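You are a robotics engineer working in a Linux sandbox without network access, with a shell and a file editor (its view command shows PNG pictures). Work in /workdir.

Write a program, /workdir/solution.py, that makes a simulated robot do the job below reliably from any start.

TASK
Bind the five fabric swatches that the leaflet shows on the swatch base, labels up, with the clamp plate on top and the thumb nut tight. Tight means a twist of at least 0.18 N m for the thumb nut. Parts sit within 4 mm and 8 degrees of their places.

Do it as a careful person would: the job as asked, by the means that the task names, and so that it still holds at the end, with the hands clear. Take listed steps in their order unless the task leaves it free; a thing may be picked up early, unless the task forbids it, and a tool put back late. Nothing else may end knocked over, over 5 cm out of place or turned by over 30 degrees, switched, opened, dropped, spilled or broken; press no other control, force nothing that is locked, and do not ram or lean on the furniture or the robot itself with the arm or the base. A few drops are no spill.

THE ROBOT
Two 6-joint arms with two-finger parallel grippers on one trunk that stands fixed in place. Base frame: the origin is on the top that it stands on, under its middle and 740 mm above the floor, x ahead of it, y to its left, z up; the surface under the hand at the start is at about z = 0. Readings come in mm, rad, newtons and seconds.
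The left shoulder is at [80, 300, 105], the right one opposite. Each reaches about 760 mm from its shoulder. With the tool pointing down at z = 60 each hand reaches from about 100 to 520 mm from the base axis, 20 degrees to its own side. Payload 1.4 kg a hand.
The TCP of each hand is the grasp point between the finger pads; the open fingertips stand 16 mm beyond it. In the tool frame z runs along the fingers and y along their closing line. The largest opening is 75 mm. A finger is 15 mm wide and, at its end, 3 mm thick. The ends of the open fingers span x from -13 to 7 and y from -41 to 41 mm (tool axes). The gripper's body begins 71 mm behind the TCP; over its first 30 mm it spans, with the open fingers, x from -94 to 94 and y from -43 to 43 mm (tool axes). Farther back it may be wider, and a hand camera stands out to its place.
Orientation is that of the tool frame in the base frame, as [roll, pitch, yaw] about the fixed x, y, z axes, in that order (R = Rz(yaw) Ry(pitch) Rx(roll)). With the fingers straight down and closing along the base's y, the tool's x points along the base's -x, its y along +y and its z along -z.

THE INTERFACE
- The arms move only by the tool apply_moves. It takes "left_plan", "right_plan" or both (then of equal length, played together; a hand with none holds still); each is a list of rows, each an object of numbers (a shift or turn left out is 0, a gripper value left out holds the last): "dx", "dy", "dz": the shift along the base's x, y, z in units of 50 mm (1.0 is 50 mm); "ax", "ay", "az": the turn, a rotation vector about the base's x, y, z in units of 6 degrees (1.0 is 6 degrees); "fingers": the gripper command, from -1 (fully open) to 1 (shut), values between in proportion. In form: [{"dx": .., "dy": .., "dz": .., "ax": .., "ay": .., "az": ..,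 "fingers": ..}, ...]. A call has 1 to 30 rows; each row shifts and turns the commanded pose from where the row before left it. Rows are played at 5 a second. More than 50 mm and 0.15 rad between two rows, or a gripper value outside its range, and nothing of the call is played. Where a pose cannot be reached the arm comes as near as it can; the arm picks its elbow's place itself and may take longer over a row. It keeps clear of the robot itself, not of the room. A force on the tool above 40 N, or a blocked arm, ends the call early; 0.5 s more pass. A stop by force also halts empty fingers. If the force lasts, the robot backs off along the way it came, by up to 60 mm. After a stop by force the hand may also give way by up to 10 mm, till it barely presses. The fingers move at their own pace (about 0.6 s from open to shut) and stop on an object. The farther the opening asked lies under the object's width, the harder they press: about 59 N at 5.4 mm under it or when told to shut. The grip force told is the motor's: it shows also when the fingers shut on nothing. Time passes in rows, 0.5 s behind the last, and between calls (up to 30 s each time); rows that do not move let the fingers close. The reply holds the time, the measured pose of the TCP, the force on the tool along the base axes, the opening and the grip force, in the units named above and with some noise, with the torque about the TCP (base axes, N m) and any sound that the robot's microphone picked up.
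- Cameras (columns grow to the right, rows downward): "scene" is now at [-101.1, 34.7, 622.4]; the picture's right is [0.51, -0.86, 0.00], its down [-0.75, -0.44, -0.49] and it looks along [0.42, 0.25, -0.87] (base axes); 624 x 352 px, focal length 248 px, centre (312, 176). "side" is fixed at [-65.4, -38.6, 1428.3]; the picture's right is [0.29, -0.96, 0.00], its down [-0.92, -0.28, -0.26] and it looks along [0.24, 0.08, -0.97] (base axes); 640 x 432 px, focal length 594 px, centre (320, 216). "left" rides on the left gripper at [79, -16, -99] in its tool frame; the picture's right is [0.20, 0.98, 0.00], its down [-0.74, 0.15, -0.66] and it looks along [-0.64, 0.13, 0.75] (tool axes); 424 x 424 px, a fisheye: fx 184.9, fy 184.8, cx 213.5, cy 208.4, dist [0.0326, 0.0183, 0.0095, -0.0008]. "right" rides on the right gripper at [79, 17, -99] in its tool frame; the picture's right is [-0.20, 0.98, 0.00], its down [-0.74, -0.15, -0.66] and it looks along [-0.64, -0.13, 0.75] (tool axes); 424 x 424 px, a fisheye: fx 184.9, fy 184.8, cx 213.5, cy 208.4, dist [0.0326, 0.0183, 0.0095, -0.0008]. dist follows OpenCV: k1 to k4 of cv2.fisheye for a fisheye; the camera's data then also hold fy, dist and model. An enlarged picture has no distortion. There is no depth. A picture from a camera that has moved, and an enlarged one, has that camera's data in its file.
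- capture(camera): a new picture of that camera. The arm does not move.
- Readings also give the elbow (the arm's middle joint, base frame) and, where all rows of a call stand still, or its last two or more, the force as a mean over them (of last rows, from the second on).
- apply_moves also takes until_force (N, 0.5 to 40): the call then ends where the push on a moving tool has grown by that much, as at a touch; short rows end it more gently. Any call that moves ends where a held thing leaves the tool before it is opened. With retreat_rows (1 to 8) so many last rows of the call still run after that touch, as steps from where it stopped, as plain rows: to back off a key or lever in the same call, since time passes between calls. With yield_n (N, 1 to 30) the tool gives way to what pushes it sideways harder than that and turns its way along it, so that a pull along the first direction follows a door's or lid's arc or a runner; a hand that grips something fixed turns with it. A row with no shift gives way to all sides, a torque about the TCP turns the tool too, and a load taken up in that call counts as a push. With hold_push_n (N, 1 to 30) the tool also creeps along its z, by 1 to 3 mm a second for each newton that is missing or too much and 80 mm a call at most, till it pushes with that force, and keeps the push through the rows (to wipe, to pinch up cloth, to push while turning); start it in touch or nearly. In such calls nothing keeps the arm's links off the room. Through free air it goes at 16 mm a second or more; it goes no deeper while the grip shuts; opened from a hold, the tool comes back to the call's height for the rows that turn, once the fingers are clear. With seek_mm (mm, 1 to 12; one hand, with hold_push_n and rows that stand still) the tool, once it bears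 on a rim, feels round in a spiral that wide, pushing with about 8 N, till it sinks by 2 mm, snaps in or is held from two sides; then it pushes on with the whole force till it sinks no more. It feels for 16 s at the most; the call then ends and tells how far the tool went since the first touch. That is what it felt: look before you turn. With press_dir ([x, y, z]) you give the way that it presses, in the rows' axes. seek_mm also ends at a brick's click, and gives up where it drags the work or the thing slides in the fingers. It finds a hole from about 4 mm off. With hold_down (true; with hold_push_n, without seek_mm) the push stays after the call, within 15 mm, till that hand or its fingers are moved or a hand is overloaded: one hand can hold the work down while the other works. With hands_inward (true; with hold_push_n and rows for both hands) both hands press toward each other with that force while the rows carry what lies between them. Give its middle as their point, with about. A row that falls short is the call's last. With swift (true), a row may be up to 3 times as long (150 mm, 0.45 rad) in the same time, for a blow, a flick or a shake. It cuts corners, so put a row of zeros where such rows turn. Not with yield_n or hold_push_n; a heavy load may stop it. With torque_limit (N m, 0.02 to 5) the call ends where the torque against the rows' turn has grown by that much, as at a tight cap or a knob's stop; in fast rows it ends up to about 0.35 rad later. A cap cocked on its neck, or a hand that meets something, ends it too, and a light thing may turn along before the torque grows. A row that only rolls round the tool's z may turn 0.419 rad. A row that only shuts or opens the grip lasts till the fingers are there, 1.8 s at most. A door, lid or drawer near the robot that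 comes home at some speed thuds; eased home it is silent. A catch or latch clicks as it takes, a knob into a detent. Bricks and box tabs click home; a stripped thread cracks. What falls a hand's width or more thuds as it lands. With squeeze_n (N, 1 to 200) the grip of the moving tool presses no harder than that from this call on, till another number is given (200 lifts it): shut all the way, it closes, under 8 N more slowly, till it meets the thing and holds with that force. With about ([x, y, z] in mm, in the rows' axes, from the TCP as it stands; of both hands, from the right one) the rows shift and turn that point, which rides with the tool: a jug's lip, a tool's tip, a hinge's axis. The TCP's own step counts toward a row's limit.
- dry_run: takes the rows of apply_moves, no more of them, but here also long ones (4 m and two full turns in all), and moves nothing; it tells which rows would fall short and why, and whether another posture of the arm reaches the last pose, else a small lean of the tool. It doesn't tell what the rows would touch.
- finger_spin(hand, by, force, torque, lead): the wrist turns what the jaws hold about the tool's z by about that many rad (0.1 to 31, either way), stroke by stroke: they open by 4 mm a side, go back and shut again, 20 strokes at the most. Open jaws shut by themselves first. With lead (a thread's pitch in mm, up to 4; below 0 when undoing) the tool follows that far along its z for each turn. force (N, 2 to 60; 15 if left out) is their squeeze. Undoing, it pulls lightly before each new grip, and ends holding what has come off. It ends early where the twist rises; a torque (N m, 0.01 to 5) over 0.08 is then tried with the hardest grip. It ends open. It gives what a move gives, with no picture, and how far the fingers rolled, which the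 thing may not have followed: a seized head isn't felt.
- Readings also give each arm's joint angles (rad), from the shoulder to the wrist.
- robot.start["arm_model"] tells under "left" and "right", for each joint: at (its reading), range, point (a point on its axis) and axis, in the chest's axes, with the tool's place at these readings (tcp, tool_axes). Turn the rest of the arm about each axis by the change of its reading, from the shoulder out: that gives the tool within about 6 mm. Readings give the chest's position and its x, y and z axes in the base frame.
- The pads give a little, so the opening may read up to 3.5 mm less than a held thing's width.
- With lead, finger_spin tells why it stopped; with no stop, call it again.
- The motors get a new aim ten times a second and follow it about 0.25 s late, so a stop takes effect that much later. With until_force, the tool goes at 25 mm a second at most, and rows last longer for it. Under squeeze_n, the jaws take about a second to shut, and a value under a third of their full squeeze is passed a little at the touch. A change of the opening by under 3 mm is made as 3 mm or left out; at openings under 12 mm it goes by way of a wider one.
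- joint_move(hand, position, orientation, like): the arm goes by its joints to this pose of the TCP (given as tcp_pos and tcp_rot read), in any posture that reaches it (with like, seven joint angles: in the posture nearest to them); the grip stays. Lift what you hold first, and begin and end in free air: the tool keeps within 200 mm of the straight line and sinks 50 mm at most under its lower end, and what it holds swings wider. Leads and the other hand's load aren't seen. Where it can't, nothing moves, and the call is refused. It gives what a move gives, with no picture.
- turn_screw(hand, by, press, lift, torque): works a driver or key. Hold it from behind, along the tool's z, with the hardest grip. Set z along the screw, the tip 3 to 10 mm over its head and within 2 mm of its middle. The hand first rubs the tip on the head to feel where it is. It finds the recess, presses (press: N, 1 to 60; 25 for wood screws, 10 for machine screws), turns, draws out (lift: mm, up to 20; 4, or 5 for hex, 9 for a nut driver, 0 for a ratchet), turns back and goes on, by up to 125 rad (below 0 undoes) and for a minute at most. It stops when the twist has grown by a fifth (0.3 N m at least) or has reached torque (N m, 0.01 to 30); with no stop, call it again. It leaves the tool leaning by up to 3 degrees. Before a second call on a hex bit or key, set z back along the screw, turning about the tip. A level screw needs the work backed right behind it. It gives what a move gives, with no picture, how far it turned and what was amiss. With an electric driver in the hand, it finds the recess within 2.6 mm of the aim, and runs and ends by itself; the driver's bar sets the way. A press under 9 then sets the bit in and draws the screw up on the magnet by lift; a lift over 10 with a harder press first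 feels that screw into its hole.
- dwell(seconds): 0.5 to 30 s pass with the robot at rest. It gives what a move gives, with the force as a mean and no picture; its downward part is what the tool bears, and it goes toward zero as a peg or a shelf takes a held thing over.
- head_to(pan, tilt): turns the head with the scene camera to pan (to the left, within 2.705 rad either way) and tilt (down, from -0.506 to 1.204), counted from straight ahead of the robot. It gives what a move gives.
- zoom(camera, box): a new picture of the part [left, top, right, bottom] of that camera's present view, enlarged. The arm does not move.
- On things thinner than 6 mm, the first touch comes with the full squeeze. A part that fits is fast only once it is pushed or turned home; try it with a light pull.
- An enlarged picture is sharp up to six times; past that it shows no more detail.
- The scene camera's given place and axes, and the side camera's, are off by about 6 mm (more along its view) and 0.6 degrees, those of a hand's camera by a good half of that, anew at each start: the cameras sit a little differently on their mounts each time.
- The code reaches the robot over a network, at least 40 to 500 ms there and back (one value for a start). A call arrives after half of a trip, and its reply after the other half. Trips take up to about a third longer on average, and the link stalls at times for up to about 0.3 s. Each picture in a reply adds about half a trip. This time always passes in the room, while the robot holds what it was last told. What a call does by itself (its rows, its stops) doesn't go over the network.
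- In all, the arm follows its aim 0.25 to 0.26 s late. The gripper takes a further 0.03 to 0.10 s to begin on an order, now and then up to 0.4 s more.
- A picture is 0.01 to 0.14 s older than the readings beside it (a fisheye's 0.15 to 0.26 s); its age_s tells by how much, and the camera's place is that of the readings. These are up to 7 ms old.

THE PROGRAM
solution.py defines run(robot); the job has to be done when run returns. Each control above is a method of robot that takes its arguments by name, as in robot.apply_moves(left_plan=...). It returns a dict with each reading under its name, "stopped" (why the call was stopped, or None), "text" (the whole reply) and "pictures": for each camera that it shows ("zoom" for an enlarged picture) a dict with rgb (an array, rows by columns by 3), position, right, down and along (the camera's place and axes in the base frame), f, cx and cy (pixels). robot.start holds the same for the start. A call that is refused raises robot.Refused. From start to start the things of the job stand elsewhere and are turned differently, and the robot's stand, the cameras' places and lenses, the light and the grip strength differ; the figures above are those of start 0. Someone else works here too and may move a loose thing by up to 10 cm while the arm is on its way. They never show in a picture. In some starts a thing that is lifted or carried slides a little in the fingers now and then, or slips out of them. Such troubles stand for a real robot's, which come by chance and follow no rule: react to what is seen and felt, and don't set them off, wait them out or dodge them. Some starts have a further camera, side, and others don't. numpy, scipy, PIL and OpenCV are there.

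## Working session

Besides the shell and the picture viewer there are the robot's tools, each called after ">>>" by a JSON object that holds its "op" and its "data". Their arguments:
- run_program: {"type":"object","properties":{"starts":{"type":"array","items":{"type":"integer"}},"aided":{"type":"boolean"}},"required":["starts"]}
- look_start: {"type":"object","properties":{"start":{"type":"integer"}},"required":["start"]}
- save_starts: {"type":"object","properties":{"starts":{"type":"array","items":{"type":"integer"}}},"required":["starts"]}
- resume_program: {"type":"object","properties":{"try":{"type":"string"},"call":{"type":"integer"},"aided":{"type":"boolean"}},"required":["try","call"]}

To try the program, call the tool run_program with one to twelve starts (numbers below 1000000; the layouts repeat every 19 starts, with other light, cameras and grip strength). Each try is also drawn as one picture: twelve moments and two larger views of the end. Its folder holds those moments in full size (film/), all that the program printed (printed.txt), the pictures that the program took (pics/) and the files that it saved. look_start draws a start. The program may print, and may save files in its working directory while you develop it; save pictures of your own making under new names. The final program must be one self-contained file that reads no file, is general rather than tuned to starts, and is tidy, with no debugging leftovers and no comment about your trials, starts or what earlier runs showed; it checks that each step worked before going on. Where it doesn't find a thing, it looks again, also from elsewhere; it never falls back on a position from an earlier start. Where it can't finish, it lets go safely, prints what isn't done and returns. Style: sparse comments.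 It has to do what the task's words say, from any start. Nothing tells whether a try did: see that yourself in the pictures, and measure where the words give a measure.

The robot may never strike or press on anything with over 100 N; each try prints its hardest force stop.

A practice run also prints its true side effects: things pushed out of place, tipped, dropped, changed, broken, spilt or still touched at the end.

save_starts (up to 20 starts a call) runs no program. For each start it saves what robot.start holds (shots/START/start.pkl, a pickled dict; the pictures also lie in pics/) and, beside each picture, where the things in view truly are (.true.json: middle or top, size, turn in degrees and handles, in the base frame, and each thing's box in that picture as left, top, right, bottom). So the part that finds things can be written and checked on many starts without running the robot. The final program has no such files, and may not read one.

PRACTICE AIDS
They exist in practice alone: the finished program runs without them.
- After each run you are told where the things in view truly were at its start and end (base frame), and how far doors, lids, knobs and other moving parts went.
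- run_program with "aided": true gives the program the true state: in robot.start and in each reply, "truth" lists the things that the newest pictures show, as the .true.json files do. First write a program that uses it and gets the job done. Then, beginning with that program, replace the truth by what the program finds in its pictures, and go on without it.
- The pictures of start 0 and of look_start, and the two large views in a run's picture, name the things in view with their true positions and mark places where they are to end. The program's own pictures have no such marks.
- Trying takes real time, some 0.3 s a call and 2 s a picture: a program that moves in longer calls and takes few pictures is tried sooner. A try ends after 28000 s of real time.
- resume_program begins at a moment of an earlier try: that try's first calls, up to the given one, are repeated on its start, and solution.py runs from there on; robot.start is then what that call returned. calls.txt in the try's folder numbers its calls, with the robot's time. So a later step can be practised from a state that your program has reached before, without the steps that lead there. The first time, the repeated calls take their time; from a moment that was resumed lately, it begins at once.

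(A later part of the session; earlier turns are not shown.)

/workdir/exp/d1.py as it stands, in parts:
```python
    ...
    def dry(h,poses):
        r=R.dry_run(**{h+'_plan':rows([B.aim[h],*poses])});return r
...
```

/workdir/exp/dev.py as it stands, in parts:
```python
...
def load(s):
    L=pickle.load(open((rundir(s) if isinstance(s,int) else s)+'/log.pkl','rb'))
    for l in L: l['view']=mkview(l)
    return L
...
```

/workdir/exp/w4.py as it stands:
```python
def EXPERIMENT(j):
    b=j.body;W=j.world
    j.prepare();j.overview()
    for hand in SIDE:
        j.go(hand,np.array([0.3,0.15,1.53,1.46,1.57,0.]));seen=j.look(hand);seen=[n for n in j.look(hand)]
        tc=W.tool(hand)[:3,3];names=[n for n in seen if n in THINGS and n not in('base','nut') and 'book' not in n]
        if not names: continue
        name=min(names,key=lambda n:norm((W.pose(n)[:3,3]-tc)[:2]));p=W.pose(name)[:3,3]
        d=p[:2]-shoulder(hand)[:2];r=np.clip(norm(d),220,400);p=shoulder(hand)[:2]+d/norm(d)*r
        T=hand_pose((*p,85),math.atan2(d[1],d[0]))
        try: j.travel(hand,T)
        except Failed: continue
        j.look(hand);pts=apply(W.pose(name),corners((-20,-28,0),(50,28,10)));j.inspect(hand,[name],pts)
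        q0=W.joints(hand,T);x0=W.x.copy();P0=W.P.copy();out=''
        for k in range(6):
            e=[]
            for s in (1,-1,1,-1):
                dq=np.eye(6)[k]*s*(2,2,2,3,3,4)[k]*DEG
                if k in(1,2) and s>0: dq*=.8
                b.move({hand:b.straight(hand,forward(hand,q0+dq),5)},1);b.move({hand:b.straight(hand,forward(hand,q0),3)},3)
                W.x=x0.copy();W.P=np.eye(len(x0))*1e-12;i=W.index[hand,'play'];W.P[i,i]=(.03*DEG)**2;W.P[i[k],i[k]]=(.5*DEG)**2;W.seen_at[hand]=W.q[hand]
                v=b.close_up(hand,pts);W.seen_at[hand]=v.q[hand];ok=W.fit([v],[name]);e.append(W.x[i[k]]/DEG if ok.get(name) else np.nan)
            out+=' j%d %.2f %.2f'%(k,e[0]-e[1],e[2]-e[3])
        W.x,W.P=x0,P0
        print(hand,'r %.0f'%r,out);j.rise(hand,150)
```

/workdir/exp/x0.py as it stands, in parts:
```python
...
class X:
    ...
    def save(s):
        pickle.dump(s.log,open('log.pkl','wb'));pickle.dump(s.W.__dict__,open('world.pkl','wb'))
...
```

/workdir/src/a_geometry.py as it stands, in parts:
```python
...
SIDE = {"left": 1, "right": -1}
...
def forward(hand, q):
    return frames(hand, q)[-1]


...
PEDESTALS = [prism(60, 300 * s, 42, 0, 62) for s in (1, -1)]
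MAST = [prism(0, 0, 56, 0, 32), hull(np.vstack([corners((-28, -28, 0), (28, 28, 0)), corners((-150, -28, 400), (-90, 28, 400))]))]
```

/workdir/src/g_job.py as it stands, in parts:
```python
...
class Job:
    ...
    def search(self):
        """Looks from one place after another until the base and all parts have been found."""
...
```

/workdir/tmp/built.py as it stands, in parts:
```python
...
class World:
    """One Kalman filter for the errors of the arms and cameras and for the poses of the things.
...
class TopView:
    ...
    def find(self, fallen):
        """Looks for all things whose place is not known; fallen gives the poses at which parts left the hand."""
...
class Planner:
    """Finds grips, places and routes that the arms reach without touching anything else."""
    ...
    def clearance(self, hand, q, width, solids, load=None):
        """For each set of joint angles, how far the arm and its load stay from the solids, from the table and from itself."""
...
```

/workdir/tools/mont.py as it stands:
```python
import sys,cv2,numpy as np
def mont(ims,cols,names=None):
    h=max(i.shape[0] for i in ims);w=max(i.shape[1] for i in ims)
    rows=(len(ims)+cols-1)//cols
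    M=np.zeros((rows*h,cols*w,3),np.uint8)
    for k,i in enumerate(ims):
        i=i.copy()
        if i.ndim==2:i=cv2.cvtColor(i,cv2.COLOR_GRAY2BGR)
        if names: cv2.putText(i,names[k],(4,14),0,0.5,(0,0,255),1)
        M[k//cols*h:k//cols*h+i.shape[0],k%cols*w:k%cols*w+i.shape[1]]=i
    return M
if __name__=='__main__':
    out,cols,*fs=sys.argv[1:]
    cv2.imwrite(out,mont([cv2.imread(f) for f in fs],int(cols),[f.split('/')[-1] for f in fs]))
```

>>> {"op": "run_program", "data": {"starts": [0,1,2]}}

```text
start 0: the program ran to its end; ended at 43 s after 704 calls; force stops 0; side effects: none; picture: runs/030_start0/film.png
truly, at the start (base frame, mm): swatch base middle [400.0, 224.0, 44.0], turned -89.0 degrees; blue swatch middle [400.0, -116.0, 5.0], turned -95.0 degrees; green swatch middle [366.0, 333.0, 5.0], turned 92.0 degrees; orange swatch middle [348.0, 511.0, 5.0], turned -89.0 degrees; brown swatch middle [304.0, 94.0, 5.0], turned 64.0 degrees; cream swatch middle [372.0, 436.0, 5.0], turned 86.0 degrees; clamp plate middle [200.0, -188.0, 5.0], turned -13.0 degrees; thumb nut middle [90.0, 135.0, 7.0], turned 74.0 degrees; pink catalogue middle [404.0, -355.0, 9.0], turned -93.0 degrees; leaflet middle [650.0, 277.0, 133.0], turned -90.0 degrees; purple swatch middle [354.0, -20.0, 5.0], turned 90.0 degrees; grey swatch middle [354.0, 600.0, 5.0], turned 90.0 degrees
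truly, at the end (base frame, mm): swatch base middle [400.0, 224.0, 44.0], turned -89.0 degrees; blue swatch middle [400.0, -116.0, 5.0], turned -95.0 degrees; green swatch middle [366.0, 333.0, 5.0], turned 92.0 degrees; orange swatch middle [348.0, 511.0, 5.0], turned -89.0 degrees; brown swatch middle [304.0, 94.0, 5.0], turned 64.0 degrees; cream swatch middle [372.0, 436.0, 5.0], turned 86.0 degrees; clamp plate middle [200.0, -188.0, 5.0], turned -13.0 degrees; thumb nut middle [90.0, 135.0, 7.0], turned 74.0 degrees; grey swatch middle [354.0, 600.0, 5.0], turned 90.0 degrees; pink catalogue middle [404.0, -355.0, 9.0], turned -93.0 degrees; brown catalogue middle [414.0, 755.0, 9.0], turned -86.0 degrees
dict_keys(['stopped', 'text', 'right hand would fall short', 'pictures'])
right hand would fall short: row 6, 7 (row 6: the arm would meet the robot's body; short by 70.0 mm and 0.0 rad; another posture of the arm reaches the last pose)
every row is in reach
right hand would fall short: row 5, 6 (row 5: the arm would meet the robot's body; short by 92.0 mm and 0.0 rad; another posture of the arm reaches the last pose)
700
END 0 calls 704 pecks 0 0 real 111

start 1: the program ran to its end; ended at 232 s after 704 calls; force stops 0; side effects: none; picture: runs/030_start1/film.png
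truly, at the start (base frame, mm): swatch base middle [392.0, 166.0, 44.0], turned -98.0 degrees; blue swatch middle [330.0, -156.0, 5.0], turned -91.0 degrees; green swatch middle [345.0, 281.0, 5.0], turned 85.0 degrees; orange swatch middle [322.0, 467.0, 5.0], turned -84.0 degrees; brown swatch middle [311.0, 39.0, 5.0], turned 75.0 degrees; cream swatch middle [334.0, 368.0, 5.0], turned -94.0 degrees; clamp plate middle [363.0, -270.0, 5.0], turned 83.0 degrees; thumb nut middle [217.0, -285.0, 7.0], turned -3.0 degrees; pink catalogue middle [404.0, -405.0, 9.0], turned -93.0 degrees; purple swatch middle [354.0, -70.0, 5.0], turned 90.0 degrees; grey swatch middle [354.0, 550.0, 5.0], turned 90.0 degrees; leaflet middle [665.0, 166.0, 133.0], turned -91.0 degrees; brown catalogue middle [414.0, 705.0, 9.0], turned -86.0 degrees
truly, at the end (base frame, mm): swatch base middle [392.0, 166.0, 44.0], turned -98.0 degrees; blue swatch middle [330.0, -156.0, 5.0], turned -91.0 degrees; green swatch middle [345.0, 281.0, 5.0], turned 85.0 degrees; orange swatch middle [322.0, 467.0, 5.0], turned -84.0 degrees; brown swatch middle [311.0, 39.0, 5.0], turned 75.0 degrees; cream swatch middle [334.0, 368.0, 5.0], turned -94.0 degrees; clamp plate middle [363.0, -270.0, 5.0], turned 83.0 degrees; thumb nut middle [217.0, -285.0, 7.0], turned -3.0 degrees; grey swatch middle [354.0, 550.0, 5.0], turned 90.0 degrees; pink catalogue middle [404.0, -405.0, 9.0], turned -93.0 degrees; brown catalogue middle [414.0, 705.0, 9.0], turned -86.0 degrees
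dict_keys(['stopped', 'text', 'right hand would fall short', 'pictures'])
right hand would fall short: row 6, 7 (row 6: the arm would meet the robot's body; short by 70.0 mm and 0.0 rad; another posture of the arm reaches the last pose)
every row is in reach
right hand would fall short: row 5, 6 (row 5: the arm would meet the robot's body; short by 91.0 mm and 0.0 rad; another posture of the arm reaches the last pose)
700
END 0 calls 704 pecks 0 0 real 206

start 2: the program ran to its end; ended at 219 s after 704 calls; force stops 0; side effects: none; picture: runs/030_start2/film.png
truly, at the start (base frame, mm): swatch base middle [360.0, 34.0, 44.0], turned -93.0 degrees; blue swatch middle [389.0, -299.0, 5.0], turned -93.0 degrees; green swatch middle [275.0, 149.0, 5.0], turned -91.0 degrees; orange swatch middle [405.0, 357.0, 5.0], turned -95.0 degrees; brown swatch middle [363.0, -74.0, 5.0], turned -83.0 degrees; cream swatch middle [279.0, 253.0, 5.0], turned -86.0 degrees; clamp plate middle [104.0, -116.0, 5.0], turned 144.0 degrees; purple swatch middle [354.0, -170.0, 5.0], turned 90.0 degrees; grey swatch middle [354.0, 450.0, 5.0], turned 90.0 degrees; pink catalogue middle [404.0, -505.0, 9.0], turned -93.0 degrees; brown catalogue middle [414.0, 605.0, 9.0], turned -86.0 degrees; leaflet middle [634.0, -22.0, 133.0], turned -81.0 degrees
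truly, at the end (base frame, mm): swatch base middle [360.0, 34.0, 44.0], turned -93.0 degrees; blue swatch middle [389.0, -299.0, 5.0], turned -93.0 degrees; green swatch middle [275.0, 149.0, 5.0], turned -91.0 degrees; orange swatch middle [405.0, 357.0, 5.0], turned -95.0 degrees; brown swatch middle [363.0, -74.0, 5.0], turned -83.0 degrees; cream swatch middle [279.0, 253.0, 5.0], turned -86.0 degrees; clamp plate middle [104.0, -116.0, 5.0], turned 144.0 degrees; thumb nut middle [166.0, -332.0, 7.0], turned -179.0 degrees; grey swatch middle [354.0, 450.0, 5.0], turned 90.0 degrees; pink catalogue middle [404.0, -505.0, 9.0], turned -93.0 degrees; brown catalogue middle [414.0, 605.0, 9.0], turned -86.0 degrees
dict_keys(['stopped', 'text', 'right hand would fall short', 'pictures'])
right hand would fall short: row 6, 7 (row 6: the arm would meet the robot's body; short by 70.0 mm and 0.0 rad; another posture of the arm reaches the last pose)
every row is in reach
right hand would fall short: row 5, 6 (row 5: the arm would meet the robot's body; short by 91.0 mm and 0.0 rad; another posture of the arm reaches the last pose)
700
END 0 calls 704 pecks 0 0 real 196
```

```bash
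cd /workdir/exp; cat > d2.py <<'E'
from dev import *
import re
D=sum([pickle.load(open(f,'rb')) for f in glob.glob('/workdir/runs/030*/dry.pkl')],[])
W=World();P=Planner(W,None)
rowsx=[]
for h,q,t in D:
    m=re.search(r'short: row ([\d, ]+)',t);r=[int(x) for x in re.findall(r'\d+',m.group(1))] if m else []
    g,_,own=P.clearance(h,q[None],75,MAST);g2=P.clearance(h,q[None],75,PEDESTALS)[0]
    rowsx.append((len(r)>0,11 in r,g[0],g2[0],own[0],*forward(h,q)[:3,3]*(1,SIDE[h],1)))
A=np.array(rowsx,float);np.save('/workdir/tmp/dry.npy',A)
print(len(A),A[:,0].mean(),A[:,1].mean())
import collections;print(collections.Counter(re.sub(r'[\d.]+','#',t[t.find('('):]) for h,q,t in D))
for name,col,oth in(('mast',2,(A[:,4]>45)&(A[:,3]>40)),('own',4,A[:,2]>49),('ped',3,(A[:,2]>49)&(A[:,4]>30))):
    print(name)
    for a in range(-30,60,6):
        m=oth&(A[:,col]>=a)&(A[:,col]<a+6)
        if m.any(): print('  ',a,m.sum(),'%.2f %.2f'%(A[m,0].mean(),A[m,1].mean()))
E
OMP_NUM_THREADS=1 python3 d2.py
```

```text
2100 0.5190476190476191 0.5176190476190476
Counter({'h': 1010, "(row #: the arm would meet the robot's body; short by # mm and # rad; no clear posture reaches the last pose from here)": 578, "(row #: the arm would meet the robot's body; short by # mm and # rad; no clear posture reaches the last pose from here; it does with the tool turned by [-#, #, #] rad about the base axes)": 120, "(row #: the arm would meet the robot's body; short by # mm and # rad; no clear posture reaches the last pose from here; it does with the tool turned by [#, #, #] rad about the base axes)": 102, "(row #: the arm would meet the robot's body; short by # mm and # rad; no clear posture reaches the last pose from here; it does with the tool turned by [-#, #, -#] rad about the base axes)": 94, "(row #: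 the arm would meet the robot's body; short by # mm and # rad; another posture of the arm reaches the last pose)": 72, "(row #: the arm would meet the robot's body; short by # mm and # rad; no clear posture reaches the last pose from here; it does with the tool turned by [#, #, -#] rad about the base axes)": 45, "(row #: the arm would meet the robot's body; short by # mm and # rad; no clear posture reaches the last pose from here; it does with the tool turned by [-#, -#, #] rad about the base axes)": 27, "(row #: the arm would meet the robot's body; short by # mm and # rad; no clear posture reaches the last pose from here; it does with the tool turned by [#, -#, #] rad about the base axes)": 24, "(row #: the arm would meet the robot's body; short by # mm and # rad; no clear posture reaches the last pose from here; it does with the tool turned by [-#, -#, -#] rad about the base axes)": 22, "(row #: the arm would meet the robot's body; short by # mm and # rad; no clear posture reaches the last pose from here; it does with the tool turned by [#, -#, -#] rad about the base axes)": 6})
mast
   -30 23 1.00 1.00
   -24 62 1.00 1.00
   -18 70 1.00 1.00
   -12 36 1.00 1.00
   -6 47 0.89 0.89
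   0 28 0.71 0.71
   6 53 0.47 0.47
   12 37 0.27 0.27
   18 61 0.16 0.15
   24 55 0.11 0.11
   30 52 0.04 0.04
   36 73 0.03 0.01
   42 75 0.01 0.01
   48 154 0.00 0.00
own
   -30 206 0.99 0.99
   -24 101 0.97 0.97
   -18 74 0.93 0.93
   -12 60 0.83 0.83
   -6 75 0.77 0.77
   0 63 0.60 0.60
   6 73 0.62 0.62
   12 85 0.39 0.39
   18 76 0.28 0.28
   24 102 0.22 0.22
   30 70 0.10 0.10
   36 64 0.00 0.00
   42 76 0.01 0.01
   48 50 0.00 0.00
   54 60 0.00 0.00
ped
   30 1 1.00 1.00
   36 10 0.00 0.00
   42 27 0.19 0.19
   48 284 0.01 0.01
```

```bash
cd /workdir; for s in 53; do d=$(ls -d runs/029*start$s); echo "#### $s"; n=$(grep -n "take nut" $d/events.txt | head -1 | cut -d: -f1); sed -n "$((n)),$((n+75))p" $d/events.txt | cut -c1-220; done; for s in 60 62; do d=$(ls -d runs/029*start$s); echo "#### $s"; n=$(grep -n "take nut" $d/events.txt | head -1 | cut -d: -f1); sed -n "$((n)),$((n+36))p" $d/events.txt | cut -c1-220; done
```

```text
#### 53
 409  550.1 take nut left (0.0,0.0,18.0|120.0)
 410  553.6   route left 3 [[398.0, 208.0, 118.0], [295.0, 70.0, 107.0], [88.0, -17.0, 73.0]]
 413  559.4   study left bas nut | lost brown book
 415  561.4   inspect ['nut'] {'nut': False}
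 416  561.4    doubt ['nut']
 416  561.4   study left bas nut | lost brown book
 416  561.4   FAIL the nut part has been moved
 416  561.4 recover
 418  565.1 == step
 418  565.1 take nut left (3.2,1.2,19.0|-160.0)
 419  568.2   route left 3 [[89.0, -22.0, 73.0], [86.0, 27.0, 94.0], [66.0, 37.0, 74.0]]
 421  572.2    doubt ['nut']
 421  572.2   study left pur | lost brown book
 422  572.2   inspect ['nut'] True
 424  574.4   inspect ['nut'] True
 429  578.9  round [-0.3  -0.15  0.14] F [1.0, 0.7, 2.5] trim [-1.86  0.31  1.39]
 430  580.3  fingers 0 -> 24.7 58.7
 431  581.1   SOUND left hand out of reach, approached as far as the arm can: row 1 (row 1: the arm would meet the robot's body; short by 6.0 mm and 0.0 rad)
 431  581.1   FAIL the arm falls short
 431  581.1 put_down nut left (102.3,51.7,0.0|-39.7)
 432  583.7  STOP stopped in row 9 (left hand): the held thing left the tool; the commanded pose is now the measured one
 432  583.7  FAIL stopped in row 9 (left hand): the held thing left the tool; the commanded pose is now the measured one
 432  583.7 recover
 433  584.9  lose nut
 435  587.5 == step
 435  587.5 search
 437  590.1  study left bas nut | lost brown book
 437  590.1 == step
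 437  590.1 take nut left (0.0,0.0,18.0|140.0)
 440  596.4    doubt ['nut']
 440  596.4   study left bas pur cre | lost brown book
 441  596.4   inspect ['nut'] {'nut': False}
 441  596.4   FAIL the nut part is not where it was
 441  596.4 recover
 442  598.5 == step
 442  598.5 search
 444  601.1  study left bas pur nut | lost brown book
 444  601.1 == step
 444  601.1 take nut left (0.0,0.0,18.0|180.0)
 447  606.9    doubt ['nut']
 447  606.9   study left  | lost brown book
 448  606.9   inspect ['nut'] {'nut': False}
 448  606.9   FAIL the nut part is not where it was
 448  606.9 recover
 450  609.9 == step
 450  609.9 search
 452  612.5  study left nut | lost brown book
 452  612.5 == step
 452  612.5 take nut left (0.0,0.0,18.0|140.0)
 455  618.5   study left bas pur cre nut | lost brown book
 457  620.5   inspect ['nut'] {'nut': False}
 458  620.5   study left bas pur cre nut | lost brown book
 463  625.6  round [-0.03  0.94  0.07] F [-0.8, -0.1, 1.6] trim [ 4.01 -0.35 -1.25]
 464  627.0  fingers 0 -> 13.7 59.8
 464  627.0  FAIL the grip missed the nut part
 464  627.0 recover
 467  631.8 == step
 467  631.8 take nut left (0.0,0.0,18.0|180.0)
 468  635.2   route left 3 [[105.0, 21.0, 74.0], [105.0, 23.0, 77.0], [104.0, 22.0, 73.0]]
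 470  637.7   study left nut | lost brown book
 471  639.3    SOUND left hand out of reach, approached as far as the arm can: row 3 (row 3: the arm would meet the robot's body; short by 9.0 mm and 0.0 rad)
 471  639.3    FAIL the arm falls short
 471  639.3 recover
 473  642.1 == step
 473  642.1 take nut left (0.0,0.0,18.0|180.0)
 475  645.0   study left nut | lost brown book
 476  646.6    SOUND left hand out of reach, approached as far as the arm can: row 3 (row 3: the arm would meet the robot's body; short by 7.0 mm and 0.0 rad)
 476  646.6    FAIL the arm falls short
 476  646.6 recover
 478  649.4 == step
 478  649.4 take nut left (0.0,0.0,18.0|180.0)
 480  652.3   study left nut | lost brown book
 481  654.0    SOUND left hand out of reach, approached as far as the arm can: row 3 (row 3: the arm would meet the robot's body; short by 6.0 mm and 0.0 rad)
 481  654.0    FAIL the arm falls short
 481  654.0 recover
 483  656.7 == step
#### 60
 360  565.9 take nut right (-6.0,0.0,18.3|180.0)
 361  569.7   route left 3 [[365.0, 105.0, 118.0], [347.0, 394.0, 142.0], [104.0, 526.0, 161.0]]
 364  582.0   study right pB pur nut | lost brown book
 366  584.5   inspect ['nut'] True
 371  590.3  round [ 0.11  0.02 -0.34] F [-0.3, -0.6, 2.7] trim [ 1.94 -1.62 -0.85]
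 372  591.9  fingers 0 -> 24.4 57.9
 373  594.1 put_down nut right (303.4,-16.8,0.0|37.0)
 375  597.4  study right pur cre nut bas | lost brown book
 382  608.6 == step
 382  608.6 take nut left (0.0,0.0,18.0|-160.0)
 384  618.9   route left 3 [[102.0, 525.0, 160.0], [319.0, 41.0, 122.0], [303.0, -17.0, 73.0]]
 386  627.2   study left bas blu pur nut | lost brown book
 388  629.7   inspect ['nut'] True
 393  635.9   steer left [ 0.11 -0.23 -4.14] trim [ 0.56 -1.76 -1.19] F [2.9, -2.0, 14.8]
 399  642.6   steer left [-0.52  0.88 -4.55] trim [ 0.56 -1.47  0.14] F [4.3, -4.9, 13.2]
 399  642.6   FAIL the hand does not get round the nut part
 399  642.6 recover
 401  646.4 == step
 401  646.4 take nut left (0.0,0.0,18.0|180.0)
 404  651.8   study left bas blu pur nut | lost brown book
 406  654.6   inspect ['nut'] True
 411  660.9   steer left [ 0.15 -0.94 -5.95] trim [ 2.96 -0.44 -3.04] F [-0.4, -6.2, 22.5]
 417  668.0   steer left [-0.25 -2.42 -4.59] trim [-0.8  -2.17 -2.6 ] F [1.2, -4.0, 17.7]
 417  668.0   FAIL the hand does not get round the nut part
 417  668.0 recover
 419  671.8 == step
 419  671.8 take nut left (0.0,0.0,18.0|-0.0)
 420  675.2   route left 3 [[301.0, -17.0, 71.0], [287.0, -11.0, 72.0], [302.0, -19.0, 73.0]]
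 422  682.0   study left bas gre ora pur bro cre pla nut | lost brown book
 424  684.5   inspect ['nut'] True
 429  690.4  round [ 0.    0.31 -0.28] F [0.0, 0.9, 2.4] trim [ 0.12 -2.05 -1.3 ]
 430  692.1  fingers 0 -> 24.2 57.8
 431  694.5 sight nut left
 431  694.5  route left 4 [[303.0, -19.0, 64.0], [306.0, 36.0, 101.0], [324.0, 87.0, 123.0], [363.0, 123.0, 121.0]]
 434  703.5  study left bas ora bro cre pla nut | lost brown book
 436  706.1  inspect ['base', 'nut'] True [ 24.   -13.04  95.01] [-0.52 -1.04 -0.04]
 444  717.1 peck 0 nut [0. 4.] 0.0 at [0.78 4.6 ] sunk 2.2 now [ 1.06  4.98 84.79] [ 0.5  -0.01 -0.04] Fz 15.9
#### 62
 416  660.3 take nut right (0.0,0.0,18.0|-60.0)
 421  678.1   study right pur nut | lost brown book
 423  680.8   inspect ['nut'] {'nut': False}
 424  680.8    doubt ['nut']
 424  680.8   study right pur | lost brown book
 424  680.8   FAIL the nut part is not where it was
 424  680.8 recover
 426  685.8 == step
 426  685.8 search
 436  695.3  study scene gre bas blu gre pur bro cre pla pB nut | lost brown book
 436  695.3 == step
 436  695.3 take nut right (0.0,0.0,18.0|-60.0)
 440  711.8   study right pur nut | lost brown book
 442  714.5   inspect ['nut'] {'nut': False}
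 443  714.5    doubt ['nut']
 443  714.5   study right pur | lost brown book
 443  714.5   FAIL the nut part is not where it was
 443  714.5 recover
 445  719.5 == step
 445  719.5 search
 455  729.1  study scene gre bas blu gre pur bro cre pla pB nut | lost brown book
 455  729.1 == step
 455  729.1 take nut right (0.0,0.0,18.0|-60.0)
 459  745.6    doubt ['nut']
 459  745.6   study right pur | lost brown book
 460  745.6   inspect ['nut'] True
 462  749.0   inspect ['nut'] True
 467  755.5  round [ 0.11  0.49 -0.32] F [-0.7, -1.0, 2.4] trim [ 1.07  0.9  -0.87]
 468  757.1  fingers 0 -> 24.6 53.0
 469  759.6 put_down nut right (149.8,-81.9,0.0|-141.7)
 471  765.3  study right pur nut | lost brown book
 478  776.6 == step
 478  776.6 take nut left (0.0,0.0,18.0|140.0)
 480  785.3   route left 3 [[91.0, 527.0, 161.0], [350.0, 127.0, 117.0], [150.0, -81.0, 73.0]]
 483  796.8    doubt ['purple']
 483  796.8   study left nut | lost brown book
 485  799.6   inspect ['nut'] True
```

```bash
cd /workdir; cat tools/ml.py; python3 tools/ml.py 029_start62 'C(416,463)'; cp tmp/a.png tmp/b.png; python3 tools/ml.py 029_start53 'C(409,460)'; grep -h "nut" runs/029_start53/*.txt | grep -i "tru" | cut -c1-100; ls runs/029_start53
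```

```text
import sys,pickle,cv2,glob
sys.path.insert(0,'/workdir/tools')
from mont import mont
d=sorted(glob.glob('/workdir/runs/*'+sys.argv[1]+'*'))[-1];L=pickle.load(open(d+'/log.pkl','rb'))
idx=list(range(len(L)))
if len(sys.argv)>2: idx=eval(sys.argv[2],{'I':idx,'T':lambda *t:[i for i in idx if any(x in L[i][0] for x in t)],'C':lambda a,b:[i for i in idx if a<=int(L[i][0].split()[0])<=b]})
print(d,len(L),len(idx));idx=idx[:16]
cv2.imwrite('/workdir/tmp/a.png',mont([cv2.imdecode(L[i][3],1) for i in idx],min(4,len(idx)),[L[i][0] for i in idx]))
/workdir/runs/029_start62 84 22
/workdir/runs/029_start53 97 17
 422  572.2   inspect ['nut'] True
 424  574.4   inspect ['nut'] True
calls.txt
events.txt
film
film.png
log.pkl
pics
printed.txt
raw.pkl
snap.pkl
solution.py
```

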